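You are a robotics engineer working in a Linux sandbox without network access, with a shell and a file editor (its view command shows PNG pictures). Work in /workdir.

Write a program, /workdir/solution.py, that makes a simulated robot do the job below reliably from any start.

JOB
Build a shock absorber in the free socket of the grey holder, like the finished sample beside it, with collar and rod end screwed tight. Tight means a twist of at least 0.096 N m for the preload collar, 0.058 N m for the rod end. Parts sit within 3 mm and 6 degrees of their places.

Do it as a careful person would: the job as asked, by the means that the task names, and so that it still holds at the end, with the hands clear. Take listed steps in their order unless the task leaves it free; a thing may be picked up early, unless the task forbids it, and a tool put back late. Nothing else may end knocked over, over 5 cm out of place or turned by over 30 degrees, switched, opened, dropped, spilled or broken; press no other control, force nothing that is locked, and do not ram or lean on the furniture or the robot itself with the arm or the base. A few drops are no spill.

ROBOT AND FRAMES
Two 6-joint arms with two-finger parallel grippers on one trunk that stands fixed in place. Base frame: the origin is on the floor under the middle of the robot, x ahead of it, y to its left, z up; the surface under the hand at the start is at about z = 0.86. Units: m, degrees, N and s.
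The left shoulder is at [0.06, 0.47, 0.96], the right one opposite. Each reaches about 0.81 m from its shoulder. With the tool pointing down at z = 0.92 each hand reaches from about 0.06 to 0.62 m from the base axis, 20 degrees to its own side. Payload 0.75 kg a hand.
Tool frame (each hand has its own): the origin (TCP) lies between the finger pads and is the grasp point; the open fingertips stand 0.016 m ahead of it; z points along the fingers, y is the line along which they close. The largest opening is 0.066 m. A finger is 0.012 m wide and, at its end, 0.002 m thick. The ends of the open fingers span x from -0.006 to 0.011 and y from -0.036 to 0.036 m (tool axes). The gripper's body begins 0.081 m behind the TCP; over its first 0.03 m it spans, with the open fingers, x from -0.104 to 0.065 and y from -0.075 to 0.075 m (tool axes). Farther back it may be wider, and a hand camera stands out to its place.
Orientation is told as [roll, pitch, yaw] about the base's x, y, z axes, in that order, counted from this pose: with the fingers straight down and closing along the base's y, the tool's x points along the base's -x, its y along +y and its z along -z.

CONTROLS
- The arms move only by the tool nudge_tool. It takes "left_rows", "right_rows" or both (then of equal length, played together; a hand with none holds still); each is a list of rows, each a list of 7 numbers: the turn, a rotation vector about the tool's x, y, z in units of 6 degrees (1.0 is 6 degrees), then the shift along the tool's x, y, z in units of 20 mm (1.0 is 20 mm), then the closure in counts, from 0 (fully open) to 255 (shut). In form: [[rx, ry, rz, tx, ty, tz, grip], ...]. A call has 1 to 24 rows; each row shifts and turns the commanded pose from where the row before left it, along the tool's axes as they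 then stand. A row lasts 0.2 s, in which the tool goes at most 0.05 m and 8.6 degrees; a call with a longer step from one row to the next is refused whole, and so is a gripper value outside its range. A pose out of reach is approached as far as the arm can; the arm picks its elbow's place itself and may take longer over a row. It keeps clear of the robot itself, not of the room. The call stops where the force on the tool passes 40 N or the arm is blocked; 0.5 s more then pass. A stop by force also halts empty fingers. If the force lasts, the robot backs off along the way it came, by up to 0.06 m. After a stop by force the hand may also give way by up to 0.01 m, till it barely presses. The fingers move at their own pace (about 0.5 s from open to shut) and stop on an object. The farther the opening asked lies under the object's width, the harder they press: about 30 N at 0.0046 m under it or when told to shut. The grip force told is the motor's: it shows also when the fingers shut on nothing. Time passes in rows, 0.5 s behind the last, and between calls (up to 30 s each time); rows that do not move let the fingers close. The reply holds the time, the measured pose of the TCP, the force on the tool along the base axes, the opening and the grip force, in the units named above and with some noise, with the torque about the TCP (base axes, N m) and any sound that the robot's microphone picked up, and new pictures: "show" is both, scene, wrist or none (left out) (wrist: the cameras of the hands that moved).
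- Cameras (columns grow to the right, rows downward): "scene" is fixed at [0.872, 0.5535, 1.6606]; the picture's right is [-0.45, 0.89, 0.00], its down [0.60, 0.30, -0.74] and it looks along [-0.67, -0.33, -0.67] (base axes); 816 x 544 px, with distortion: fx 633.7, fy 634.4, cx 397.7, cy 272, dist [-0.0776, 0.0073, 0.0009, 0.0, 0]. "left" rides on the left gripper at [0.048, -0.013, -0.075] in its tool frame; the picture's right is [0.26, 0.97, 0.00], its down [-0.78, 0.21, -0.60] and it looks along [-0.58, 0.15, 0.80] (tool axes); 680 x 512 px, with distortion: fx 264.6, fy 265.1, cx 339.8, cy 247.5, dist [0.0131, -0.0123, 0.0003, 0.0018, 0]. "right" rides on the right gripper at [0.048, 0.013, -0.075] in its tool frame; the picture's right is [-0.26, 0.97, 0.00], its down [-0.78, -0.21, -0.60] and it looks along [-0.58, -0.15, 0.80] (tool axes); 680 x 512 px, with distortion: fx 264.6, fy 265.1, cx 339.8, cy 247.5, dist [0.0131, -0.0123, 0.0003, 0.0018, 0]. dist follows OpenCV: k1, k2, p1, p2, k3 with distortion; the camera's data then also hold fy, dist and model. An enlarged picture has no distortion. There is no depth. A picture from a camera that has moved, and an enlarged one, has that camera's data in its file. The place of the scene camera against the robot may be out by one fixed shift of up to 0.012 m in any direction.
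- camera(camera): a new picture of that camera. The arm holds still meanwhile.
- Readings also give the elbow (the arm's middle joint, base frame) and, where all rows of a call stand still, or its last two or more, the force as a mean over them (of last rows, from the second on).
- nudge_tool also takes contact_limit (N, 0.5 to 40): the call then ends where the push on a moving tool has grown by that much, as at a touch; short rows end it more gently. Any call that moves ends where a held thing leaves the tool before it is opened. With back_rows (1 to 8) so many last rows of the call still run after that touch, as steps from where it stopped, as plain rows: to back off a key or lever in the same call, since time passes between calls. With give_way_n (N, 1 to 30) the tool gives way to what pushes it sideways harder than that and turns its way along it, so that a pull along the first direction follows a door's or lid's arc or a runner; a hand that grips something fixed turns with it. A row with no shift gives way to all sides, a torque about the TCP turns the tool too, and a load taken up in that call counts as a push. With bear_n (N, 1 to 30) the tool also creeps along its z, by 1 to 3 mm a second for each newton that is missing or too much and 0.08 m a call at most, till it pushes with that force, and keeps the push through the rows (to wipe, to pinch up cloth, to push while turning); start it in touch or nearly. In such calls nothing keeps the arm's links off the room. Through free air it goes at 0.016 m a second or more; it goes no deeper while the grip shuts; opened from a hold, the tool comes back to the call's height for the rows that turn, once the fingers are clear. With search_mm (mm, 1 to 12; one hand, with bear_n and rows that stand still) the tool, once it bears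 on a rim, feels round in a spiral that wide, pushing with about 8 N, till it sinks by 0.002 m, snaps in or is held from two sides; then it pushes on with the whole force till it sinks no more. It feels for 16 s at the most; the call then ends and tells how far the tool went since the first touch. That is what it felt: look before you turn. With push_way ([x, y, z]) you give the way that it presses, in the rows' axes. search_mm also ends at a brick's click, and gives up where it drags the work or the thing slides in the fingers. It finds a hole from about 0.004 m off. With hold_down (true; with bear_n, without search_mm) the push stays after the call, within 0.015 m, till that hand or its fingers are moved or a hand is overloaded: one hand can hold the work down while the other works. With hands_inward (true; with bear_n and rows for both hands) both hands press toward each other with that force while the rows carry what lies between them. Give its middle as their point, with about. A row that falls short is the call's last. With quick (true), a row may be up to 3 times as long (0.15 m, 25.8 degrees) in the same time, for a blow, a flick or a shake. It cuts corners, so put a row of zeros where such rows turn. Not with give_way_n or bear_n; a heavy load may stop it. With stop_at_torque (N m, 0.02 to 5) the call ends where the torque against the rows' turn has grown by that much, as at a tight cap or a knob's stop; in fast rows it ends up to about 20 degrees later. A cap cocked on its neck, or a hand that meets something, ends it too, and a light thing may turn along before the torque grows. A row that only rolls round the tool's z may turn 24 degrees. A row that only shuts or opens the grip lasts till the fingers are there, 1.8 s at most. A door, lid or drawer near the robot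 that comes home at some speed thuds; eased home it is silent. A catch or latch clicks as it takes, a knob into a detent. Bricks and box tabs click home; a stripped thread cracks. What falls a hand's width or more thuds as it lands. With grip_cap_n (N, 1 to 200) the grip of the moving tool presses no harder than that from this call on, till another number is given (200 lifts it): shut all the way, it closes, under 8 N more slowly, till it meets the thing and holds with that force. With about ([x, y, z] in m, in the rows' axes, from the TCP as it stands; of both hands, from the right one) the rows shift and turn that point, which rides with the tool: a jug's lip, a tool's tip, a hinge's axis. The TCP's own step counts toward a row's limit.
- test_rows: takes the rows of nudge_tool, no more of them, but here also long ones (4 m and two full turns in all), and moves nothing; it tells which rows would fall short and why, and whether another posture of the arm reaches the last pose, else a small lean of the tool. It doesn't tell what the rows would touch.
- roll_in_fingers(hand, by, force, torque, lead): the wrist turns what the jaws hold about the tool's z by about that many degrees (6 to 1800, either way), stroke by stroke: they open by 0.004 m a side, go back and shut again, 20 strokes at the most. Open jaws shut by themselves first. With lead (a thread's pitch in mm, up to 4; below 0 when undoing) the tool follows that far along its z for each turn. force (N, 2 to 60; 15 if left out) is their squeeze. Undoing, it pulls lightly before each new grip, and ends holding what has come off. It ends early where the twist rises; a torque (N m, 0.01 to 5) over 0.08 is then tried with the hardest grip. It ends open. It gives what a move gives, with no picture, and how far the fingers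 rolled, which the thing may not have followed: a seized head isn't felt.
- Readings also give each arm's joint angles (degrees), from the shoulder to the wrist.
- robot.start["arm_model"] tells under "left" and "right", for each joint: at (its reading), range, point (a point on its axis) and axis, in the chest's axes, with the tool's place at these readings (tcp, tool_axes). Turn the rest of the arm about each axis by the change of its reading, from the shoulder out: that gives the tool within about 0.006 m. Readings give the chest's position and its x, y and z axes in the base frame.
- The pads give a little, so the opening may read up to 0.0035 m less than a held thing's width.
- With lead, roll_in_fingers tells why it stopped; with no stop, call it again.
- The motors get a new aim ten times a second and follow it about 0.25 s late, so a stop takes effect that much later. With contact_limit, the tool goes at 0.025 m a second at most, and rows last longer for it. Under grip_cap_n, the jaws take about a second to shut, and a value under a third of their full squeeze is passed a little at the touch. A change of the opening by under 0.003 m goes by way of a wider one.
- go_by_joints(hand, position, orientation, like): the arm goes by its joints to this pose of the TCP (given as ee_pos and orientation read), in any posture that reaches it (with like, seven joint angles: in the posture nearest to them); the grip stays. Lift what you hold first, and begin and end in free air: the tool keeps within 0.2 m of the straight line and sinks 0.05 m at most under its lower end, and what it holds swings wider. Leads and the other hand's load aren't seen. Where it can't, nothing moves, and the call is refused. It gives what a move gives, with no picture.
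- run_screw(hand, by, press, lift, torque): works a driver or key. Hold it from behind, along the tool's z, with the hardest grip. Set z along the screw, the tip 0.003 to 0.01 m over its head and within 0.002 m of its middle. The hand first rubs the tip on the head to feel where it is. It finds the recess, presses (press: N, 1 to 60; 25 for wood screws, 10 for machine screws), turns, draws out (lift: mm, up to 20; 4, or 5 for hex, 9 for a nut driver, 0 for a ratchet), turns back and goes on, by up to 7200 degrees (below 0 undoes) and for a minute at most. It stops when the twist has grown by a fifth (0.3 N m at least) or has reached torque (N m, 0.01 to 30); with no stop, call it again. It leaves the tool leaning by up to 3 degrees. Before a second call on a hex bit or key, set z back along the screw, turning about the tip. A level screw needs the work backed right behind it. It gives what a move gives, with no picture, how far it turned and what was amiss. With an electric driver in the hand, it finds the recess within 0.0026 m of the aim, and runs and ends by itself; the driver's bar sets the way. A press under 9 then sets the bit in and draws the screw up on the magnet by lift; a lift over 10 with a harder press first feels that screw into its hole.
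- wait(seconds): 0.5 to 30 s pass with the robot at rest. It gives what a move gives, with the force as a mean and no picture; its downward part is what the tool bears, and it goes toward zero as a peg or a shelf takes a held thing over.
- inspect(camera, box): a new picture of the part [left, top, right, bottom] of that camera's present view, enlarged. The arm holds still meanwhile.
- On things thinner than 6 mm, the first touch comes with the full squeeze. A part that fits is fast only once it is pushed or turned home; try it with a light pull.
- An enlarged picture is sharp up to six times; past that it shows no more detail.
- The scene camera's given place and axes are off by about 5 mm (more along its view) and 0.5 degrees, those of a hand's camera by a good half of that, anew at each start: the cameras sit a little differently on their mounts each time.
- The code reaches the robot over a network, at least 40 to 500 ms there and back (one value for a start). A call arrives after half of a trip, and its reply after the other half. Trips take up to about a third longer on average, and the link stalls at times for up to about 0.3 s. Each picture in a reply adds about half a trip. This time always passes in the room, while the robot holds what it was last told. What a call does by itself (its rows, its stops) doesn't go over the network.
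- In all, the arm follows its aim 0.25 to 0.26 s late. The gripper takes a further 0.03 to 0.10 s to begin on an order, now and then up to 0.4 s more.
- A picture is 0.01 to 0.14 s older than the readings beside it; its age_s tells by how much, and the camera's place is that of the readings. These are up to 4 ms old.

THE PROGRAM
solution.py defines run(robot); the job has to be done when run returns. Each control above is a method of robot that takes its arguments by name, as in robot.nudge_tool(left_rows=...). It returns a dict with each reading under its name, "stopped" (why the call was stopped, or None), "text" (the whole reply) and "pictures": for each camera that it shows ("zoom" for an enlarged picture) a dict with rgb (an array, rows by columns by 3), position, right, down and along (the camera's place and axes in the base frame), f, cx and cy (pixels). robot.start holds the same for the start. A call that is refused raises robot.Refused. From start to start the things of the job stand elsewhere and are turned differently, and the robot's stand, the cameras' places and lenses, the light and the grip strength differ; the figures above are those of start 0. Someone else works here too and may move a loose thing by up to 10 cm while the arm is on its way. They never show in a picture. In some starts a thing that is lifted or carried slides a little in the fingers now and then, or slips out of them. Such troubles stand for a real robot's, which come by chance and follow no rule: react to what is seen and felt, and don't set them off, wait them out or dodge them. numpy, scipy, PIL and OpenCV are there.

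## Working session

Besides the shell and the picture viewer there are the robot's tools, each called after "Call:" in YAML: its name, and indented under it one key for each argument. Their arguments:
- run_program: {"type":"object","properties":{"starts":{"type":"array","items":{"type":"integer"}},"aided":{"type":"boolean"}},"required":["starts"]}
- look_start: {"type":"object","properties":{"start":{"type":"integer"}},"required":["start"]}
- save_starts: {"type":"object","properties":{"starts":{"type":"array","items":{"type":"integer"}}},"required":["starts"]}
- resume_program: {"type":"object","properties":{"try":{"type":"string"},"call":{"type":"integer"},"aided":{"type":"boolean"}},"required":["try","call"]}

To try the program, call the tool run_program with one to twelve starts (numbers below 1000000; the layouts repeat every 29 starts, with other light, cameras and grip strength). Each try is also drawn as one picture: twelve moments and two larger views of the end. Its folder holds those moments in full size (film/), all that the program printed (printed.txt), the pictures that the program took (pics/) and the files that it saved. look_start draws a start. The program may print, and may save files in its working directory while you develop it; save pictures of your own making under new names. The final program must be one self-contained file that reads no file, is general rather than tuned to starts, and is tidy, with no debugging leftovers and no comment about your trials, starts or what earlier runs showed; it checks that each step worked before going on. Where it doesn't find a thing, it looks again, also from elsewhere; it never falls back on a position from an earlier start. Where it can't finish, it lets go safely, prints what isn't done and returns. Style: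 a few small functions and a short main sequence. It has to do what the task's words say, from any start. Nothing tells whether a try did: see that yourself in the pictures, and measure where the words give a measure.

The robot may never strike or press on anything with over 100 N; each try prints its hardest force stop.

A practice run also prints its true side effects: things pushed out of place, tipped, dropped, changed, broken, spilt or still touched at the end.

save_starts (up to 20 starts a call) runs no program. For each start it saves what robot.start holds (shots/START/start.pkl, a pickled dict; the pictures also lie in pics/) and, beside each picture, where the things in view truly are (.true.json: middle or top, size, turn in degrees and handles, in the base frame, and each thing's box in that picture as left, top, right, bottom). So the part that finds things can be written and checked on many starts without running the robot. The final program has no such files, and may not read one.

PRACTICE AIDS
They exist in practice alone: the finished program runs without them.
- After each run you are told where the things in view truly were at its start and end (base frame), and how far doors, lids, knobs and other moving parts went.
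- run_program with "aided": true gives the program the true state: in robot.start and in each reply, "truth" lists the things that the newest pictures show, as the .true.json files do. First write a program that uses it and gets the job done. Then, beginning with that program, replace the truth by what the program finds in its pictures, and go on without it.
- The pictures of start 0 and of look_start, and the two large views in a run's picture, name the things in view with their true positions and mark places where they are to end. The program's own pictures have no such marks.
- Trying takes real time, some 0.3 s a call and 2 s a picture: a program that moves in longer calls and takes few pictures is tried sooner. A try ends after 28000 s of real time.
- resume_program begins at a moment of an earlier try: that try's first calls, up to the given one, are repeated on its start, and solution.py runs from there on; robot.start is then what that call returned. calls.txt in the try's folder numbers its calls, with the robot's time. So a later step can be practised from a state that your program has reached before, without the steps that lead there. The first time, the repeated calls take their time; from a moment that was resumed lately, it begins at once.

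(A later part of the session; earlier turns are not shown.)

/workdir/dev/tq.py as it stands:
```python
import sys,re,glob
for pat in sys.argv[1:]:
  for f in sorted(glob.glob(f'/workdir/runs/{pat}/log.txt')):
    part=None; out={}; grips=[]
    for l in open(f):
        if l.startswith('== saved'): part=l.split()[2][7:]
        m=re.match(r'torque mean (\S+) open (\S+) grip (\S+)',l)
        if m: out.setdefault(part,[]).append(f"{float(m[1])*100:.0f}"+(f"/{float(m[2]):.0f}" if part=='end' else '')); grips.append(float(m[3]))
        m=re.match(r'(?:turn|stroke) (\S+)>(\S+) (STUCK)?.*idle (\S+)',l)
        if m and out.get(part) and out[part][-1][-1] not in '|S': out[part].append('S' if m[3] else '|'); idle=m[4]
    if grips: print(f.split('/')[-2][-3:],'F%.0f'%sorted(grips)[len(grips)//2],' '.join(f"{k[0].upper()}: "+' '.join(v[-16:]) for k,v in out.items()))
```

```bash
cd /workdir; f=runs/029_start169/log.txt; n=$(grep -n "TROUBLE" $f | head -1 | cut -d: -f1); sed -n "$((n-9)),$((n))p" $f | cut -c1-260; grep "^look\|^stroke" $f | head -34 | cut -c1-110;  python3 dev/tq.py '029_*' | cut -c1-200
```

```text
stroke 0>-100  0.00 tq [-0.01, -0.04, -0.03] idle -0.03 off [-0.3 -1.1  0.6]
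stroke 0>-100  0.00 tq [-0.06, -0.08, -0.09] idle -0.04 off [ 0.1 -1.1  1.1]
  fit054 find_axis BUILD 0.86 off [-0.2  1.1 -0.1  1.4  0.   0.2] at [1.9 4.8 1.4]
  fit055 seated COLLAR 0.80 off [ 0.1  0.1 -0.8 -0.2 -0.1  1.6] at [ 1.9  4.6 38.8]
seated preload collar [ 0.1  0.1 37.5 -0.2 -0.1  1.6]
look h -100 z 37.5 lag 12 axis [1.8 4.5 1.4] tilt 0.5
stroke 0>-100  0.00 tq [0.02, -0.02, -0.04] idle -0.04 off [-1.1 -0.9  1.3]
stroke 0>-100  0.00 tq [0.03, -0.08, -0.04] idle -0.04 off [ 1.1 -0.  -1.3]
   >> 177 nudge_tool stopped in row 1 (left hand): the force on the tool passed its limit at 40 N (the readings are from after the stop); the commanded pose is now the measured one []
!! TROUBLE in send : stopped in row 1 (left hand): the force on the tool passed its limit at 40 N (the readings are from after the stop); the commanded pose is now the measured one
look h -50 z 38.5 lag 54 axis [-0.1  0.2  0.3] tilt 0.5
look h -100 z 38.2 lag 10 axis [2.  4.3 1.5] tilt 0.9
look h -50 z 38.3 lag 52 axis [-0.1  0.5  0.6] tilt 0.5
look h 0 z 38.2 lag -1 axis [ 0.3 -2.8  0.9] tilt 0.4
stroke 0>-100  0.00 tq [-0.04, -0.09, -0.08] idle -0.01 off [-0.  -1.   0.3]
stroke 0>-100  0.00 tq [-0.01, -0.04, -0.03] idle -0.03 off [-0.3 -1.1  0.6]
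stroke 0>-100  0.00 tq [-0.06, -0.08, -0.09] idle -0.04 off [ 0.1 -1.1  1.1]
look h -100 z 37.5 lag 12 axis [1.8 4.5 1.4] tilt 0.5
stroke 0>-100  0.00 tq [0.02, -0.02, -0.04] idle -0.04 off [-1.1 -0.9  1.3]
stroke 0>-100  0.00 tq [0.03, -0.08, -0.04] idle -0.04 off [ 1.1 -0.  -1.3]
look h -50 z 37.0 lag 51 axis [ 0.2 -0.4  0.3] tilt 0.4
look h -100 z 36.8 lag 16 axis [1.5 2.7 1.6] tilt 0.8
look h -50 z 36.9 lag 49 axis [-0.1  0.2  0.7] tilt 0.5
look h 0 z 36.9 lag 4 axis [ 0.1 -3.   0.7] tilt 0.5
stroke 0>-100  0.00 tq [-0.0, -0.02, 0.08] idle 0.02 off [ 1.  -0.6  0.9]
stroke 0>-100  0.00 tq [-0.07, 0.01, -0.04] idle 0.01 off [ 0.7 -0.1 -0.9]
stroke 0>-100  0.00 tq [-0.07, -0.08, -0.11] idle -0.01 off [-0.5  0.6 -1. ]
look h -100 z 36.1 lag 10 axis [1.6 4.4 1.3] tilt 0.4
stroke 0>-100  0.00 tq [-0.02, -0.03, -0.03] idle -0.02 off [-1.7 -1.2 -0.6]
stroke 0>-100  0.00 tq [0.01, 0.03, -0.06] idle -0.02 off [-0.7 -1.1  2.1]
stroke 0>-100  0.00 tq [-0.0, -0.03, -0.09] idle -0.02 off [-0.2  0.2 -0.1]
look h -100 z 35.2 lag 12 axis [1.6 4.9 1.2] tilt 0.6
stroke 0>-100  0.00 tq [-0.01, -0.09, -0.09] idle -0.02 off [-0.9 -1.4  0.7]
stroke 0>-100  0.00 tq [-0.1, -0.03, -0.08] idle -0.03 off [-0.3 -0.4 -2.7]
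stroke 0>-100  0.00 tq [-0.12, -0.05, -0.14] idle -0.03 off [-1.1 -1.7 -1.7]
look h -100 z 34.3 lag 12 axis [1.9 4.7 1.3] tilt 0.4
stroke 0>-33 STUCK 0.20 tq [-0.05, -0.14, 0.11] idle -0.03 off [4.1 0.2 0.6]
look h -33 z 34.4 lag 33 axis [-0.2 -0.3  0.5] tilt 0.4
stroke 0>-33 STUCK 0.21 tq [-0.14, 0.11, 0.19] idle -0.03 off [ 1.9 -1.6  0.9]
look h -33 z 34.4 lag 31 axis [-0.2 -0.2  0.5] tilt 0.7
look h -45 z 122.9 lag -4 axis [-0.9  0.9 -0.1] tilt 0.7
look h -95 z 122.8 lag 40 axis [0.1 5.5 0.7] tilt 1.2
look h -45 z 122.9 lag -3 axis [-1.   1.3  0.1] tilt 1.1
look h 5 z 122.6 lag 37 axis [-0.9 -1.2  0.1] tilt 0.8
143 F21 C: 20 S 6 18 S E: 4/6 | 3/6 | 3/12 | 6/6 | 10/13 S
153 F31 C: 4 | 12 | 8 | 13 S 16 S E: 1/6 | 3/12 | 8/12 | 4/12 | 9/12 | 15/6 S 16/6 S
154 F33 C: 23 S 26 S E: 3/6 | 3/12 | 2/6 5/6 | 5/6 | 6/12 | 9/12 S 17/12 S
155 F24 C: 5 | 5 | 9 S 9 S E: 8/12 | -0/6 | 11/6 S -1/6 | 13/6 S 4/12 | 6/12 | 10/13 S
156 F33 C: 2 | 8 20 S 19 S E: 1/6 | 2/12 | 4/6 | 11/6 S 15/6 S
158 F31 C: 4 | 14 S 21 S E: 1/6 1/6 | 13/12 S 6/12 | 10/12 S 16/6 S
159 F26 C: 6 | 12 S 28 S E: 8/6 S 6/6 | 4/6 | 2/13 | 2/12 | 5/12 | 13/7 S 13/7 S
160 F24 C: 8 | 22 S 8 | 10 22 S 13 S E: 9/12 S 7/6 | 16/6 S 19/7 S
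161 F33 C: 18 S 21 S E: 1/12 -0/12 | 7/6 | 10/6 S 11/6 S
162 F33 C: 15 S 17 S E: 2/6 | 8/12 S -4/12 | 13/12 S 9/6 S
169 F33 C: 16 S 18 S E: -2/12 | -0/12 | -4/12 | 2/12 S 12/12 S -1/12 | 1/6 | 4/6 S
```

```bash
cd /workdir; ls; wc -l src/*.py dev/hooks.py; cat src/f_job.py
```

```text
dev
pics
runs
shots
solution.py
src
start0
view
  136 src/a_geo.py
  122 src/b_see.py
   60 src/c_things.py
  242 src/d_arm.py
   77 src/e_plan.py
  514 src/f_job.py
   91 dev/hooks.py
 1242 total


# ---------------------------------------------------------------- the bench

# Fingertips, heading and lean of the left hand, which the right one mirrors: lookouts in the base frame
# with their height over the bench, close views in the work frame.
LOOKOUTS = [((200, 170, 290), -10, 28), ((330, 330, 270), -60, 35), ((230, 150, 270), -10, 10), ((280, 80, 240), 0, 30)]
CLOSE_VIEWS = [((-110, 30, 200), -25, 20), ((-130, 110, 185), -55, 35), ((-170, 0, 170), 0, 30),
               ((-150, -60, 180), 15, 25), ((-120, 20, 170), -20, 40)]
SEARCHED = np.stack(np.meshgrid(np.arange(200, 640, GRID), np.arange(-500, 400, GRID), [BENCH]), -1)[:, :, 0]
# Posts to keep clear of: the holder, the build, and the back of the bench with its tools and bottles.
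HOLDER_POSTS, BUILD_POSTS = [(0, -72, 16, 146), (0, 0, 40, 8), (0, -72, 40, 8)], [(0, 0, 17, 31), (0, 0, 15, 146)]
BACK_POSTS = [(10070, 0, 10000, 36), (130, -120, 60, 108), (130, -270, 65, 75), (52, 416, 85, 85), (0, 620, 170, 110)]
LEANING = [up(17) @ pose(turn=(a, b, 0)) @ up(-16) for a, b in product((0, -2, 2, -4, 4, -6, 6), repeat=2)]


class Bench:
    """What is known of the things on the bench, and how the hands move and look among them."""

    def __init__(self, robot):
        self.robot, self.arms = robot, [Arm(robot, hand) for hand in ("left", "right")]
        self.places, self.block, self.done, self.build, self.axis, self.carry = {}, [], [], [], np.eye(4), None

    def other(self, arm):
        return self.arms[arm is self.arms[0]]

    def posts(self, without=None):
        """What stands about besides the build."""
        loose = [(*self.places[p.name][:2, 3], max(p.width / 2, 10), p.height)
                 for p in PARTS if p.name in self.places and p is not without]
        return HOLDER_POSTS + BACK_POSTS + self.block + loose

    def travel(self, arm, goal, grip=None, load=()):
        """Takes a hand to the goal, once the other one is out of the way."""
        self.park(self.other(arm))
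        points = np.r_[hand_points(max(arm.grip, arm.opening, grip or 0)), np.reshape(load, (-1, 3))]
        arm.follow(route(arm, arm.tool(), goal, self.posts() + BUILD_POSTS, points), grip)

    def park(self, arm):
        home = pose((250, arm.side * 420, BENCH + 290)) @ FINGERS_DOWN
        if norm(arm.command - home) > 1:
            if arm.sightings:
                arm.follow(route(arm, arm.tool(), arm.stand @ home, self.posts() + BUILD_POSTS, hand_points(arm.opening)))
            arm.swing(home)

    def look_out(self, arm, point, heading, lean):
        mirrored = hand_pose(np.multiply(point, [1, arm.side, 1]), arm.side * heading, lean)
        self.travel(arm, arm.stand @ up(BENCH) @ mirrored, OPEN)

    def look_close(self, arm, point, heading, lean):
        goal = hand_pose(np.multiply(point, [1, arm.side, 1]) - [0, 20, 0], arm.side * heading, lean)
        wrist = apply(goal, [0, 0, -200]) - apply(arm.stand, arm.pivots[1])
        too_far = max(norm(wrist[:2]) - np.sqrt(580 ** 2 - wrist[2] ** 2), 0)
        self.travel(arm, pose(-too_far * unit(wrist * [1, 1, 0])) @ goal, OPEN)

    def find_mount(self, arm):
        """Learns how the camera sits on the hand."""
        mounts = []
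        for point, heading, _ in LOOKOUTS:
            self.look_out(arm, point, heading, 0)
            mounts.append(arm.find_mount())
            if mounts[-1].score > 0.6:
                break
        arm.mount = max(mounts, key=lambda found: found.score).pose

    def find_holder(self):
        """Puts the work frame on the holder, which it knows by the sample's spring."""
        for lookout, arm in product(LOOKOUTS, self.arms[::-1]):
            self.look_out(arm, *lookout)
            stand, area = arm.stand, apply(arm.stand, SEARCHED)
            for place in likely_places(arm.look(area[::20, ::20], 0), SAMPLE_SPRING, area)[:3]:
                arm.stand = SAMPLE_AT @ pose(-place) @ stand
                if arm.sight(45):
                    self.other(arm).stand = arm.stand
                    return
            arm.stand = stand
        raise Trouble("the holder is not to be seen")

    def calibrate(self, arm):
        """Learns from close views of the holder how far the arm's readings err."""
        for view in 2 * CLOSE_VIEWS:
            if len(arm.sightings) < 5:
                self.look_close(arm, *view)
                arm.sight(25 if arm.sightings else 45)
        if len(arm.sightings) < 3:
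            raise Trouble("the holder is not seen well enough")

    def survey(self):
        """Looks over the bench from one lookout after the other, until it knows where all loose parts are."""
        for lookout, arm in product(LOOKOUTS, self.arms[::-1]):
            missing = [part for part in PARTS if part.name not in [*self.places, *self.done]]
            if not missing:
                return
            self.look_out(arm, *lookout)
            arm.sight(15, self.build)
            area = apply(arm.stand, SEARCHED) * [1, 1, 0]
            view = arm.look(area[::20, ::20], 0, moved(drum(19, 0, 150), SAMPLE_AT) + drum(19, 0, 150 if self.build else 32))
            for part in missing:
                places = [place for place in likely_places(view, part, area) if gap(place[None], self.posts()) > -3]
                for place in places[:3]:
                    found = arm.see(part, [pose(place)], 20, [15, 15, 1.5, 0.3, 0.3, 10], enough=0)
                    if found.score > 0.45:
                        self.places[part.name] = pose(found.pose[:3, 3] * [1, 1, 0], (0, 0, twist(found.pose)[5]))
                        self.block = self.block or [(*found.pose[:2, 3], 29, 26)] * (part.shape is BODY)
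                        break

    def locate(self, part):
        """Tells whether the part stands loose on the bench, and looks for it if need be."""
        if part.name not in self.places:
            self.survey()
        return part.name in self.places

    def free_spot(self, part):
        """An empty spot in front of the holder, as near the robot's middle as may be."""
        spots = np.array([(x, y, 0) for x in (-140, -110) for y in range(-160, 161, 20)])
        return max(spots, key=lambda spot: min(gap(spot[None], self.posts(part)), 55)
                   - 0.1 * abs(apply(inv(self.arms[0].stand), spot)[1]))

    def empty_hands(self):
        """Puts a part that trouble has left in a hand back where it came from."""
        if self.carry and self.carry.holding():
            self.carry.set_down(self.carry.source[:3, 3], self.carry.way.take)

    def sight(self, arm, screens):
        if arm.sight(15, self.build + screens):
            self.axis = np.eye(4)

    def find_axis(self, arm, screens):
        """Measures how the build, or else the empty socket, stands."""
        shape, span = (self.build, (45, 126)) if self.build else (HOLDER, (0, 45))
        found = arm.measure(shape, [self.axis], span, 6, [1.2, 1.2, 0.8, 0.7, 0.7, 2], screens, 0.45)
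        if self.build and found.score < 0.47:
            other = arm.measure(shape, LEANING, span, 3, [1.5, 1.5, 1.5, 1, 1, 2], screens, 0)
            found = other if other.score > found.score + 0.04 else found
        if found.score > 0.35:
            self.axis = found.pose

    def leans(self):
        return bool(self.build) and norm(twist(self.axis)[3:5]) > 2.8

    def seated(self, arm, part, height):
        """Checks that the part sits on the build near this height; tells its pose there."""
        if self.build:
            self.find_axis(arm, moved(drum(part.width / 2, part.foot, part.height), self.axis @ up(height)))
        if self.leans():
            raise Trouble("the build leans in its socket")
        guesses = [self.axis @ up(height + z) for z in (0, -3, 3)]
        found = arm.see(part, guesses, 2, [1, 1, 3, 1, 1, 10], moved(self.build, self.axis), 0.5)
        where = inv(self.axis) @ found.pose
        if found.score < 0.4 or norm(where[:2, 3]) > 3 or not part.seat - 2.5 < where[2, 3] < part.rest + 2.5:
            raise Trouble(f"the {part.name} is not seen in its place")
        return where


# ---------------------------------------------------------------- carrying a part

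HEADINGS = range(-110, 111, 5)
Way = namedtuple("Way", "score margin arm lean take put")


def passing_height(part):
    """The least height at which the part passes over what it goes on."""
    return 30 - part.foot if part.shape is BODY else 126.2


def plan_way(bench, part, source, spot=None):
    """The way with the most room to take the part at the source and set it on the build, or down at a spot."""
    points, posts, ways = hand_points(part.width + 18), bench.posts(part), []
    ends = [(source[:3, 3], (0, 35), posts + BUILD_POSTS),
            (np.zeros(3), (part.seat, passing_height(part) + 20), posts) if spot is None else (spot, (0, 30), posts + BUILD_POSTS)]
    for arm, lean in product(bench.arms, range(15, 51, 5)):
        def merit(heading, place, heights, posts):
            margin = min(room(arm, hand_pose(place + (part.hold + z) * UP, heading, lean), points, posts) for z in heights)
            aside = abs(heading - outward(arm, place))
            return min(margin, 16, 3 * margin - 20) - 0.04 * aside - max(aside - 110, 0), margin

        takes, puts = ({heading: merit(heading, *end) for heading in HEADINGS} for end in ends)
        for take in HEADINGS:
            put = take - 5 * round(twist(source)[5] / 5) if part.shape is BODY else max(puts, key=puts.get)
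            if put in puts:
                scores, margins = zip(takes[take], puts[put])
                ways.append(Way(sum(scores) - 0.15 * abs(lean - 30), min(margins), arm, lean, take, put))
    return max(ways, key=lambda way: way.score)


def let_go(arm, part):
    arm.set_grip(part.width + 14)
    arm.move(pose(12 * UP - 25 * ahead(heading_of(arm.tool()))) @ arm.tool(), 8)


class Carry:
    """One hand with one part, from taking it to letting it go; `held` is the part's pose in the tool frame."""

    def __init__(self, bench, part, way):
        self.bench, self.part, self.way, self.arm = bench, part, way, way.arm
        self.source, self.held = bench.places[part.name], None

    def deliver(self, spot=None):
        """Takes the part and sets it on the build, or down at a spot."""
        self.bench.carry = self
        self.pick()
        if spot is None:
            self.set_in()
        else:
            self.set_down(spot, self.way.put)

    def holding(self):
        return self.held is not None and self.arm.grip == 0 and self.arm.opening > 4.5

    def find(self, radius, spread):
        """Measures the part on the bench from close by."""
        part, expected = self.part, self.source
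        found = self.arm.see(part, [expected], radius, spread)
        if found.score < 0.48:
            self.bench.places.clear()
            raise Trouble(f"the {part.name} is not where it was seen")
        self.source = self.bench.places[part.name] = found.pose
        if norm((found.pose - expected)[:2, 3]) > 15:
            raise Trouble(f"the {part.name} has moved")

    def pick(self):
        arm, part, forward = self.arm, self.part, ahead(self.way.take)

        def grasp(above=0):
            spot = apply(self.source, part.hold * UP) + (0.5 if part.height < 30 else 4) * forward
            return hand_pose(spot + above * (UP - 0.5 * forward), self.way.take, self.way.lean)

        self.bench.travel(arm, grasp(35), OPEN)
        self.find(10, [5, 5, 1.5, 0.3, 0.3, 10])
        arm.move(grasp(8), 10, part.width + 18)
        self.find(2, [2, 2, 1, 0.3, 0.3, 3])
        arm.sink(CORNER, apply(grasp(), CORNER), 4)
        arm.settle(CORNER, apply(grasp(), CORNER), 1.2, tries=2)
        arm.set_grip(0, part.squeeze, 7)
        self.held = inv(arm.tool()) @ self.bench.places.pop(part.name)
        self.held[1, 3] -= apply(self.held, part.hold * UP)[1]
        arm.move(up(40) @ arm.tool(), 8)
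        self.check()

    def check(self, screens=()):
        """Measures how the part lies in the hand; it may have slid or swung between the pads."""
        if not self.holding():
            raise Trouble(f"the {self.part.name} is not in the hand")
        tool, spread = self.arm.tool(), [1.5, 1.5, 1.5, 2, 2, 10]
        slid = [up(-z) @ tool @ self.held for z in (4, 6, 8, 10, 2, 12, -3, -6)]
        swung = [tool @ up(10) @ pose(turn=(0, angle, 0)) @ up(-10) @ self.held for angle in sorted(range(-30, 31, 6), key=abs)]
        found = self.arm.see(self.part, [tool @ self.held], 2, spread, screens, 0)
        for search in ((slid, 2, spread), (swung, 8, [5, 2, 5, 8, 8, 10])):
            if found.score < 0.62:
                other = self.arm.see(self.part, *search, screens, 0)
                found = other if other.score > max(found.score + 0.05, 0.56) else found
        if found.score > 0.4:
            self.held = inv(tool) @ found.pose

    def shape(self):
        return moved(self.part.shape, self.arm.tool() @ self.held)

    def tool_for(self, T, heading):
        """The tool pose that holds the part at T, turned about its axis to suit the heading."""
        x, y, _ = (hand_pose((0, 0, 0), heading, self.way.lean) @ self.held)[:3, 0]
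        yaw = np.degrees(np.arctan2(y, x))
        return T @ up(0, 60 * round(yaw / 60) if self.part.shape is BODY else yaw) @ inv(self.held)

    def travel(self, goal):
        rims = np.r_[ring(self.part.width / 2, self.part.foot, 8), ring(self.part.width / 2, self.part.height, 8)]
        self.bench.travel(self.arm, goal, load=apply(self.held, rims))
        self.check()

    def set_down(self, spot, heading):
        """Stands the part on the bench, as upright as the room for the hand allows."""
        arm, part = self.arm, self.part

        def over(height):
            points, grasp = hand_points(part.width + 14), spot + part.hold * UP
            upright, planned = self.tool_for(pose(spot), heading), hand_pose(grasp, heading, self.way.lean)
            roomy = [T for T in [upright, *between(upright, planned, turn=3)] if room(arm, T, points, self.bench.posts()) > 0]
            return up(height) @ [*roomy, planned][0]

        self.travel(over(30))
        arm.move(over(25), 6)
        arm.sink(apply(self.held, part.foot * UP), spot + (part.foot - 2) * UP, 4)
        let_go(arm, part)
        self.bench.places[part.name] = pose(spot)

    def lower(self, axis, aside):
        """Lowers the part along the axis; tells whether it came to rest there, or left the fingers on the way."""
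        arm, part, gripped = self.arm, self.part, self.arm.opening
        foot = apply(self.held, part.foot * UP)

        def spot(height):
            return apply(axis, (height + part.foot) * UP) + aside

        try:
            arm.sink(foot, spot(part.meet + 2.5), 7)
            arm.settle(foot, spot(part.meet), 0.5)
            if arm.sink(foot, spot(max(part.meet - 4, part.rest - 1)), 2.5):
                arm.sink(foot, spot(part.rest), 7)
            self.check(moved(self.bench.build or SOCKET, axis))
        except Trouble:
            arm.set_grip(0, part.squeeze)
        height = (inv(axis) @ arm.tool() @ self.held)[2, 3]
        return arm.opening < gripped - 3 or height < min(part.rest + 2.5, (part.rest + part.meet) / 2)

    def set_in(self):
        """Brings the part over the build, lowers it to where it rests and lets go."""
        arm, part, bench = self.arm, self.part, self.bench

        def over(height):
            return self.tool_for(bench.axis @ up(passing_height(part) + height), self.way.put)

        self.travel(pose(-60 * ahead(self.way.put)) @ over(20))
        bench.sight(arm, self.shape())
        arm.move(over(20), 10)
        for beyond in (0, 0, 1, -1):  # the camera is least sure of the distance
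            arm.move(over(7), 3)
            self.check()
            bench.find_axis(arm, self.shape())
            if self.lower(bench.axis, beyond * ahead(self.way.put)):
                return let_go(arm, part)
            arm.move(over(20), 10)
        raise Trouble(f"the {part.name} does not go on")


def bring(bench, part):
    """Takes the part to the build, by way of a free spot if that gives more room; tells which arm did."""
    source = bench.places[part.name]
    way = plan_way(bench, part, source)
    if way.margin < 8 and part.shape is not BODY:
        spot = bench.free_spot(part)
        first, then = plan_way(bench, part, source, spot), plan_way(bench, part, pose(spot))
        if min(first.margin, then.margin) > way.margin + 3:
            Carry(bench, part, first).deliver(spot)
            way = then
    if way.margin < -3:
        bench.places.clear()
        raise Trouble(f"there is no room to take the {part.name}")
    Carry(bench, part, way).deliver()
    return way.arm


# ---------------------------------------------------------------- screwing

def plan_strokes(bench, part, height):
    """The arm, lean and headings for a long clockwise stroke round the build."""
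    points, strokes = hand_points(part.width + 14), []
    for arm, lean in product(bench.arms, range(20, 56, 5)):
        easiest = outward(arm, np.zeros(3))
        free = [h for h in HEADINGS if room(arm, hand_pose(height * UP, h, lean), points, bench.posts()) > 9]
        for run in np.split(free, np.flatnonzero(np.diff(free) > 5) + 1):
            strokes += [(min(first - last, 105) - abs(lean - 35) - 0.3 * max(first - easiest, easiest - last),
                         (arm, lean, first, last)) for first in run for last in run if first > last + 15]
    if not strokes:
        raise Trouble(f"there is no room to turn the {part.name}")
    return max(strokes, key=lambda entry: entry[0])[1]


class Screwing:
    """One hand that screws a part down the build; `where` is the part's pose on the build."""

    def __init__(self, bench, part, where):
        self.bench, self.part, self.where, self.flat = bench, part, where, part.shape is ROD_END
        self.hold = 10 if self.flat else 0.5
        self.arm, self.lean, self.first, self.last = plan_strokes(bench, part, part.seat + self.hold)
        self.heading, self.torques = (self.first + self.last) / 2, [0.02] * 3
        self.axes = {self.heading: np.eye(4)}  # the build as seen from several headings, at which the arm errs differently

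    def at(self, heading):
        headings = sorted(self.axes)
        spots = np.array([apply(self.axes[h], (self.where[2, 3] + self.hold) * UP) for h in headings])
        spot = [np.interp(heading, headings, values) for values in spots.T]
        return hand_pose(spot + self.flat * ahead(heading), heading, self.lean)

    def swing(self, end, above=0, **options):
        headings = np.linspace(self.heading, end, int(abs(end - self.heading) / 7) + 2)
        self.arm.follow([up(above) @ self.at(heading) for heading in headings], **options)
        self.heading = end

    def look(self):
        nearest = min(self.axes, key=lambda heading: abs(heading - self.heading))
        self.bench.axis = self.axes[nearest]
        self.where = self.bench.seated(self.arm, self.part, self.where[2, 3])
        self.axes = {heading: axis for heading, axis in self.axes.items() if abs(heading - self.heading) > 15}
        self.axes[self.heading] = self.bench.axis

    def on_seat(self):
        return self.where[2, 3] < self.part.seat + 1

    def eye_heading(self):
        return twist(self.bench.axis @ self.where)[5]

    def stroke(self, start, end):
        """Grips the part and turns it until it resists; tells the torque that it withstood."""
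        arm, part = self.arm, self.part
        self.swing(start)
        arm.settle(CORNER, apply(self.at(start), CORNER), 2, 1.8, 3)
        arm.hold_on()
        arm.set_grip(0)
        for stage in np.linspace(start, end, int((start - end) / 36) + 2)[1:]:  # a stuck part would roll the fingers off
            self.swing(stage, -1, free=False)
            idle = np.median(self.torques)
            self.torques.append(arm.torque())
            torque = arm.torque(4) - idle if self.torques[-1] - idle > 0.6 * part.torque else 0
            if torque > part.torque * (0.6 if self.flat else 1):
                break
        on_part = arm.opening > part.width - 8
        self.swing(self.heading, grip=part.width + 14, free=False)
        self.where = self.where @ up(0, self.heading - start)
        return torque * on_part

    def screw_down(self):
        """Turns stroke by stroke until the part, on its seat, keeps withstanding its torque or lagging behind the fingers."""
        tight, wary = [False], self.flat and self.on_seat()
        for count in range(1, 121):
            square = self.first - (self.first - self.eye_heading()) % 90  # where the pads meet the eye's sides
            start = square if self.flat and square > self.last + 30 else self.first
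            torque = self.stroke(start, max(start - 33, self.last) if wary else self.last)
            resists = torque > 0.6 * self.part.torque
            if resists or wary or count % 3 == 0:
                self.look()
            lags = wary and 17 < (self.eye_heading() - self.heading) % 90 < 60
            tight.append(self.on_seat() and (torque > self.part.torque or lags))
            wary = self.flat and self.on_seat() and (wary or resists)
            if all(tight[-2:]) or sum(tight) == 3:
                return
        raise Trouble(f"the {self.part.name} does not get tight")

    def tighten(self):
        bench, arm, part = self.bench, self.arm, self.part
        bench.travel(arm, pose(20 * UP - 40 * ahead(self.heading)) @ self.at(self.heading), part.width + 14)
        bench.sight(arm, moved(part.shape, self.where))
        self.look()
        try:
            arm.move(self.at(self.heading), 6)
            for heading in (self.last, self.heading, self.first):
                self.swing(heading)
                self.look()
            self.screw_down()
        finally:
            let_go(arm, part)


def straighten(bench, part):
    """Takes a build that leans in its socket by its top, and stands it up."""
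    arm, lean, first, last = plan_strokes(bench, part, 122)
    heading = (first + last) / 2

    def top():
        return hand_pose(apply(bench.axis, 122 * UP) + 3 * ahead(heading), heading, lean)

    bench.travel(arm, pose(20 * UP - 45 * ahead(heading)) @ top(), part.width + 14)
    bench.sight(arm, [])
    bench.find_axis(arm, [])
    if bench.leans():
        try:
            arm.move(top(), 6)
            arm.set_grip(0, 10, 7)
            bench.axis = np.eye(4)
            arm.move(top(), 2)
        finally:
            let_go(arm, part)


# ---------------------------------------------------------------- the job

def mount(bench, part):
    """Puts one part in its place for good, with a fresh look and a new try after any trouble."""
    looks = 0  # how often the part is yet to be sought on the build rather than on the bench
    for attempt in range(10):
        try:
            bench.empty_hands()
            if bench.leans():
                straighten(bench, part)
                looks += 1
            if looks < 1 and bench.locate(part):
                arm, looks = bring(bench, part), 2
            else:
                arm, looks = bench.arms[attempt % 2], looks - 1
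                bench.look_close(arm, *CLOSE_VIEWS[attempt % len(CLOSE_VIEWS)])
                bench.sight(arm, [])
            where, looks = bench.seated(arm, part, part.rest), 2
            if part.torque:
                Screwing(bench, part, where).tighten()
            if part.shape is not STOP and part.shape is not SPRING:  # these sit too loosely to show the axis
                bench.build = bench.build + moved(part.shape, up(part.seat))
            return bench.done.append(part.name)
        except (Trouble, bench.robot.Refused) as trouble:
            reason = trouble
    raise reason


def withdraw(bench):
    for arm in bench.arms:
        try:
            bench.empty_hands()
            bench.park(arm)
        except (Trouble, bench.robot.Refused) as trouble:
            print(f"The {arm.hand} hand could not be parked: {trouble}.")


def run(robot):
    bench = Bench(robot)
    try:
        withdraw(bench)
        for arm in bench.arms:
            bench.find_mount(arm)
        bench.find_holder()
        for arm in bench.arms[::-1]:
            bench.calibrate(arm)
        for part in PARTS:
            mount(bench, part)
        print("The shock absorber is built, with collar and rod end tight.")
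    except (Trouble, robot.Refused) as trouble:
        print(f"Not done: {', '.join(p.name for p in PARTS if p.name not in bench.done)}; {trouble}.")
    withdraw(bench)
```

```bash
cd /workdir; cat src/a_geo.py src/b_see.py src/c_things.py
```

```text
"""Builds a shock absorber in the free socket of the holder.

Lengths are in mm and angles in degrees. The work frame has its origin on the bench under the free
socket, z up, and the sample on its -y side.
"""
from collections import namedtuple
from itertools import product

import cv2
import numpy as np
from numpy.linalg import inv, norm
from scipy.optimize import least_squares
from scipy.spatial import ConvexHull
from scipy.spatial.transform import Rotation


class Trouble(Exception):
    """A step did not work."""


# ---------------------------------------------------------------- poses and shapes

UP = np.array([0, 0, 1.0])


def pose(shift=(0, 0, 0), turn=(0, 0, 0)):
    T = np.eye(4)
    T[:3, :3], T[:3, 3] = cv2.Rodrigues(np.radians(np.asarray(turn, float)))[0], shift
    return T


def twist(T):
    return np.r_[T[:3, 3], Rotation.from_matrix(T[:3, :3]).as_rotvec(degrees=True)]


def screw(x):
    return pose(x[:3], x[3:])


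def up(height, yaw=0):
    return pose((0, 0, height), (0, 0, yaw))


def apply(T, points):
    return np.asarray(points) @ T[:3, :3].T + T[:3, 3]


def unit(v):
    return v / (norm(v, axis=-1, keepdims=True) + 1e-12)


# A shape is a list of convex pieces. Each row of `edges` is a point on an edge, the edge's direction
# and the normals of the two faces that meet there; `planes` bound the volume that hides other edges.
Piece = namedtuple("Piece", "edges planes")


def stroke(a, b, left=(0, 0, 0), right=(0, 0, 0), spacing=1.5):
    a, b = np.asarray(a, float), np.asarray(b, float)
    count = int(np.clip(round(norm(b - a) / spacing), 1, 24))
    return [[a + (b - a) * (i + 0.5) / count, unit(b - a), left, right] for i in range(count)]


def solid(corners, show="bst"):
    """The convex hull of the corners, showing the edges at its bottom, sides and top as asked."""
    hull, edges = ConvexHull(corners), []
    low, high = corners[:, 2].min(), corners[:, 2].max()
    for i, j in np.ndindex(hull.neighbors.shape):
        left, right = hull.equations[[i, hull.neighbors[i, j]], :3]
        a, b = corners[np.delete(hull.simplices[i], j)]
        kind = "b" if a[2] == b[2] == low else "t" if a[2] == b[2] == high else "s"
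        if i < hull.neighbors[i, j] and left @ right < 0.9999 and kind in show:
            edges += stroke(a, b, left, right)
    return [Piece(np.reshape(edges, (-1, 4, 3)), np.unique(hull.equations.round(5), axis=0))]


def ring(radius, z, sides=40):
    t = np.linspace(0, 2 * np.pi, sides, endpoint=False)
    return np.c_[radius * np.cos(t), radius * np.sin(t), np.full(sides, z)]


def lathe(profile, show="bst", sides=40):
    return solid(np.concatenate([ring(radius, z, sides) for radius, z in profile]), show)


def drum(radius, low, high, show="bst", bevel=0, sides=40):
    profile = [(radius - bevel, low), (radius, low + bevel), (radius, high - bevel), (radius - bevel, high)]
    return lathe(sorted(set(profile)), show, sides)


def block(x, y, low, high, show="bst"):
    return solid(np.array([(i, j, k) for i in (-x, x) for j in (-y, y) for k in (low, high)], float), show)


def line(points, closed=False):
    ends = np.roll(points, -1, 0) if closed else points[1:]
    return [Piece(np.array([e for a, b in zip(points, ends) for e in stroke(a, b)]), np.zeros((0, 4)))]


def circle(radius, z, sides=20):
    return line(ring(radius, z, sides), True)


def wire(path, radius, sides=18):
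    edges = []
    for a, b in zip(path, path[1:]):
        along = unit(b - a)
        across = unit(np.cross(along, UP))
        out = ring(1, 0, 2 * sides) @ [across, np.cross(along, across), along]
        edges += [[(a + b) / 2 + radius * out[k - 1], along, out[k - 2], out[k]] for k in range(0, 2 * sides, 2)]
    return [Piece(np.array(edges), np.zeros((0, 4)))]


def moved(shape, T):
    back = inv(T)
    return [Piece(p.edges @ T[:3, :3].T + np.outer([1, 0, 0, 0], T[:3, 3]), p.planes @ back) for p in shape]


def hidden(points, eye, shape):
    """Which of the points a piece of the shape hides from the eye."""
    result = np.zeros(len(points), bool)
    for planes in (p.planes for p in shape if len(p.planes)):
        near, far = points @ planes[:, :3].T + planes[:, 3] + 0.15, planes @ np.r_[eye, 1] + 0.15
        cross = near / (near - far + 1e-12)
        enter = np.where(near > far, cross, 0).max(1, initial=0)
        leave = np.where(near <= far, cross, 1).min(1, initial=1)
        result |= enter < leave
    return result


def outline(shape, eye, screens=()):
    """Points and directions of the shape's creases and silhouettes that the eye sees."""
    points, along, left, right = np.concatenate([p.edges for p in shape]).transpose(1, 0, 2)
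    a, b = ((eye - points) * left).sum(1) >= 0, ((eye - points) * right).sum(1) >= 0
    keep = (a != b) | (a & ((left * right).sum(1) < 0.93))
    keep[keep] = ~hidden(points[keep], eye, [*shape, *screens])
    return points[keep], along[keep]


# ---------------------------------------------------------------- pictures

GRID = 2.5
TINTS = np.array([[0.1, 0.1, 0.1], [1, -1, 0], [0, 1, -1]])  # log RGB to brightness, redness and yellowness


def camera_pose(picture):
    axes = Rotation.from_matrix(np.column_stack([picture[k] for k in ("right", "down", "along")]))
    return pose(1000 * np.asarray(picture["position"]), axes.as_rotvec(degrees=True))


class View:
    """An enlarged picture, its camera's pose in the work frame, and what blocks its sight."""

    def __init__(self, picture, camera, screens=()):
        self.rgb = cv2.GaussianBlur(picture["rgb"].astype(np.float32), (0, 0), 0.8)
        self.f, self.centre = picture["f"], np.array([picture["cx"], picture["cy"]])
        self.camera, self.screens = camera, list(screens)

    def pixels(self, points):
        seen = apply(inv(self.camera), points)
        return self.centre + self.f * seen[..., :2] / np.maximum(seen[..., 2:], 1)

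    def covers(self, uv, margin=4):
        return ((uv > margin) & (uv < np.array(self.rgb.shape[1::-1]) - 1 - margin)).all(-1)

    def edges(self, shape, T):
        """The shape's edges at pose T: pixels, normals, and how a twist of T moves them along these."""
        eye = inv(T) @ self.camera
        points, along = outline(shape, eye[:3, 3], moved(self.screens, inv(T)))
        uv = self.pixels(apply(T, points))
        normal = unit(self.pixels(apply(T, points + 0.01 * along)) - uv)[:, ::-1] * [1, -1]
        depth = apply(inv(eye), points)[:, 2:]
        pull = np.c_[self.f * normal, ((self.centre - uv) * normal).sum(1)] / depth @ eye[:3, :3].T
        keep = self.covers(uv)
        return uv[keep], normal[keep], np.c_[pull, np.radians(np.cross(points, pull))][keep]

    def offsets(self, uv, normal, reach):
        """How far along each normal the picture's nearest clear edge lies, and how clear it is."""
        steps = np.arange(-int(2 * reach) - 3, int(2 * reach) + 4) / 2
        probe = uv[:, None] + normal[:, None] * steps[:, None]
        sideways = normal[:, None, ::-1] * [1, -1]
        profile = np.mean([cv2.remap(self.rgb, (probe + k * sideways).astype(np.float32), None, cv2.INTER_CUBIC,
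                                     borderMode=cv2.BORDER_REPLICATE) for k in (-3, -1.5, 0, 1.5, 3)], 0)
        slope, steps = norm(profile[:, 2:] - profile[:, :-2], axis=2), steps[2:-2]
        a, b, c = slope[:, :-2], slope[:, 1:-1], slope[:, 2:]
        merit = np.where((b >= a) & (b > c) & (b > 2.5), np.sqrt(b) * np.exp(-(steps / reach) ** 2), 0)
        best = np.arange(len(uv)), merit.argmax(1)
        a, b, c = a[best], b[best], c[best]
        return steps[best[1]] + (a - c) / 4 / np.minimum(a - 2 * b + c, -1e-6), (merit[best] > 0) * np.minimum(b / 12, 1)

    def edge_maps(self, shrink):
        """For twelve directions, how much each pixel of the shrunk picture looks like an edge across it."""
        small = cv2.resize(16 * np.sqrt(self.rgb), None, fx=1 / shrink, fy=1 / shrink, interpolation=cv2.INTER_AREA)
        gx, gy = (cv2.Sobel(cv2.GaussianBlur(small, (0, 0), 0.7), -1, *d) / 8 for d in ((1, 0), (0, 1)))
        slopes = np.array([norm(gx * np.cos(a) + gy * np.sin(a), axis=2) for a in np.arange(12) * np.pi / 12])
        clear = np.maximum(slopes - 1.5 * np.roll(slopes, 6, 0), 0).astype(np.float32)
        return np.array([cv2.GaussianBlur(m / (m + 4), (0, 0), 1) for m in clear])


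Fit = namedtuple("Fit", "pose score doubt")


def scan(view, shape, guesses, radius, shrink=2):
    """The best of the guessed poses, and where it fits when shifted across the view by up to radius."""
    depth = apply(inv(view.camera), guesses[0][:3, 3])[2]
    reach, best = int(np.clip(radius * view.f / depth / shrink, 1, 150)), (-1, guesses[0], guesses[0])
    maps = np.pad(view.edge_maps(shrink), ((0, 0), (reach, reach), (reach, reach)))
    for T in guesses:
        uv, normal, pull = view.edges(shape, T)
        if len(uv) < 12:
            continue
        ways = np.round(np.arctan2(normal[:, 1], normal[:, 0]) * 12 / np.pi).astype(int) % 12
        votes = sum(maps[k, v:v + 2 * reach + 1, u:u + 2 * reach + 1]
                    for k, (u, v) in zip(ways, (uv / shrink).astype(int))) / (len(uv) + 10)
        if votes.max() > best[0]:
            shift = shrink * (np.array(np.unravel_index(votes.argmax(), votes.shape))[::-1] - reach)
            best = votes.max(), T, T @ pose(np.linalg.lstsq(pull[:, :3], normal @ shift, rcond=0.01)[0])
    return best[1:]


def fit(view, shape, expected, start, spread, reach=8):
    """Lays the shape's edges onto those in the view; spread tells how far from `expected` it may be."""
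    T, stiffness = start, np.diag(1 / np.asarray(spread, float))
    for reach in np.geomspace(reach, 1.5, 7):
        uv, normal, pull = view.edges(shape, T)
        if len(uv) < 12:
            return Fit(expected, 0, np.diag(spread) ** 2)
        offset, clear = view.offsets(uv, normal, reach)
        step, drift = np.zeros(6), twist(inv(expected) @ T)
        for softness in (1, 0.5, 0.25, 0.25):
            weight = clear / np.hypot(1, (pull @ step - offset) / (softness * reach)) / np.sqrt(reach)
            system = np.r_[pull * weight[:, None], stiffness]
            step = np.linalg.lstsq(system, np.r_[offset * weight, -stiffness @ drift], rcond=None)[0]
        T = T @ screw(step)
    near = abs(pull @ step - offset) < np.maximum(0.8, 0.16 * norm(pull[:, :3], axis=1))
    return Fit(T, np.mean(np.minimum(2 * clear, 1) * near), inv(system.T @ system))


def likely_places(view, part, bench):
    """The points of the bench's grid where the view shows a patch of the part's colour and size, best first."""
    def layer(image, z):
        return cv2.remap(image.astype(np.float32), view.pixels(bench + [0, 0, z]).astype(np.float32), None, cv2.INTER_LINEAR)

    def in_sight(points):
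        return view.covers(view.pixels(points)) & ~hidden(points, view.camera[:3, 3], view.screens)

    tint, probes = np.log(view.rgb + 12) @ TINTS.T, bench[::6, ::6].reshape(-1, 3)
    u, v = view.pixels(probes[in_sight(probes)]).astype(int).T
    tint -= np.median(tint[v, u], 0)
    share = tint @ part.tint / norm(part.tint) ** 2
    stray = norm(tint - share[..., None] * part.tint, axis=2) / (0.35 * norm(part.tint) * np.maximum(share, 0.5))
    alike = np.clip(share, 0, 1) * np.exp(-0.5 * (stray ** 2 + np.maximum(share - 1.5, 0) ** 2))
    bare = np.exp(-(norm(tint, axis=2) / 0.15) ** 2)
    layers = np.mean([layer(np.dstack([alike, bare]), z) for z in np.linspace(*part.band, 5)], 0)
    near, far = (cv2.GaussianBlur(layers, (0, 0), size / GRID) for size in (0.3 * part.width, 0.5 * part.width + 12))
    votes = (near[..., 0] - 1.3 * far[..., 0]) * far[..., 1] ** 0.7
    peaks = (votes == cv2.dilate(votes, np.ones((11, 11)))) & (votes > 0.04)
    places = bench[peaks][np.argsort(-votes[peaks])]
    return places[in_sight(places + [0, 0, np.mean(part.band)])]


# ---------------------------------------------------------------- the things of the job

def fingers(opening):
    """Both fingers in the tool frame: their volume, and the edges that show well."""
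    shape = []
    for side in (1, -1):
        def at(x, y, back):
            return np.array([x, side * (opening / 2 - 0.1 + y), 15.8 - back])
        front, rear, notch = at(-1.3, 0, 0), at(9.5, 0, 0), at(2.8, 1.45, 18.1)
        shape += line([at(-11.1, 2.4, 30), front, rear, at(14.8, 2.4, 30)])
        shape += line([at(0, 2.4, 30), notch, at(5.5, 2.4, 30)])
        corners = [at(x, y, back) for back, xs, ys in ((0, (-1.3, 9.5), (0.2, 1.5)), (60, (-21, 20), (5, 26)))
                   for x in xs for y in ys]
        shape += solid(np.array(corners), "")
        shape += solid(np.array([at(x, y, back) for x, back in ((18, 50), (35, 62), (35, 80), (0, 80))
                                 for y in (4, 28)]), "")
    return shape


def eye():
    profile = ((4.85, 8.7), (6.76, 18.74), (5.06, 23.9), (0, 26))
    shape = solid(np.unique([(x, side * y, z) for x in (-3.54, 3.54) for side in (1, -1) for y, z in profile], axis=0), "st")
    return shape + [p for x in (-3.88, 3.88) for r in (1.57, 3.52) for p in moved(circle(r, 0, 16), pose((x, 0, 18.95), (0, 90, 0)))]


def spring():
    coil = np.tile(ring(11.85, 0, 12), (8, 1))[:85] + np.outer(np.linspace(3, 62, 85), [0, 0, 1])
    ends = [drum(12.7, z, z + 2)[0]._replace(planes=np.zeros((0, 4))) for z in (0, 63)]
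    return wire(coil, 1.04) + ends + circle(10.45, 2, 40) + circle(10.45, 65, 40)


SAMPLE_AT = pose((0, -72, 0))
BODY = (drum(12.4, 18, 34.2, sides=6) + drum(9.9, 34.2, 48.7, "st") + drum(9.57, 48.7, 78, "st")
        + lathe([(9.57, 78), (7.48, 80.5)], "t") + drum(7.48, 80.5, 85, "st") + drum(2, 85, 126.2, "st"))
COLLAR = drum(15, 0, 9) + circle(10.2, 9, 40)
STOP = drum(7, 0, 12, bevel=0.3) + circle(3.4, 12)
SPRING = spring()
CUP = drum(9, 0, 4, "") + drum(13.5, 4, 10, bevel=0.3) + drum(7, 9.7, 14, "st", 0.3) + circle(2.4, 14)
ROD_END = drum(6.5, 0, 9, bevel=0.3) + eye()
SOCKET = drum(17, 4.6, 30, sides=6)
HOLDER = (moved(block(30.36, 64.73, -1.1, 4.6, "bt"), pose((0, -36, 0))) + SOCKET + circle(14.4, 30, 6)
          + [p for x in (-25.26, 25.26) for y in (-95.25, 23.25) for p in moved(circle(2.3, 4.6, 12), pose((x, y, 0)))]
          + moved(SOCKET + drum(15, 34.8, 43.9) + drum(9.57, 43.9, 78, "s") + drum(9, 43.9, 109, "")
                  + moved(CUP, up(104.7)) + moved(ROD_END, up(119.2)), SAMPLE_AT))

# Heights count from a part's own origin: `foot` is its lowest point, `hold` where the fingertips go, and
# `band` where it has its `tint` against the bench. `yaws` are the turns at which it looks different.
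# `meet`, `rest` and `seat` are the origin's heights over the bench where it first meets the build, where
# it comes to rest by its weight, and where it ends. `torque` (N m) is what it is screwed to.
Part = namedtuple("Part", "name shape tint band yaws width foot height hold squeeze meet rest seat torque")
PARTS = [
    Part("shock body", BODY, (-0.3, 0.17, 0.37), (52, 76), range(-30, 30, 10), 19, 7, 126, 55, 15, 12, 0, 0, 0),
    Part("preload collar", COLLAR, (-0.22, 0.66, 0.46), (3, 9), [0], 30, 0, 9, 3, 10, 80.5, 38.2, 34.2, 0.15),
    Part("bump stop", STOP, (-0.27, 0.95, -0.15), (3, 10), [0], 14, 0, 12, 4, 10, 126.2, 86, 86, 0),
    Part("shock spring", SPRING, (-0.09, 0.02, 0.45), (8, 58), range(-180, 180, 30), 25, 0, 65, 45, 10, 80.5, 43.2, 43.2, 0),
    Part("spring cup", CUP, (-0.3, -0.13, -0.27), (6, 12), [0], 27, 0, 14, 4, 10, 126.2, 104.7, 104.7, 0),
    Part("rod end", ROD_END, (-0.02, -0.08, -0.2), (5, 23), range(-90, 90, 15), 13, 0, 26, 3.5, 12, 126.2, 122.8, 119.2, 0.11)]
SAMPLE_SPRING = PARTS[3]._replace(tint=(-0.23, 0.07, 0.6), band=(50, 100))
```

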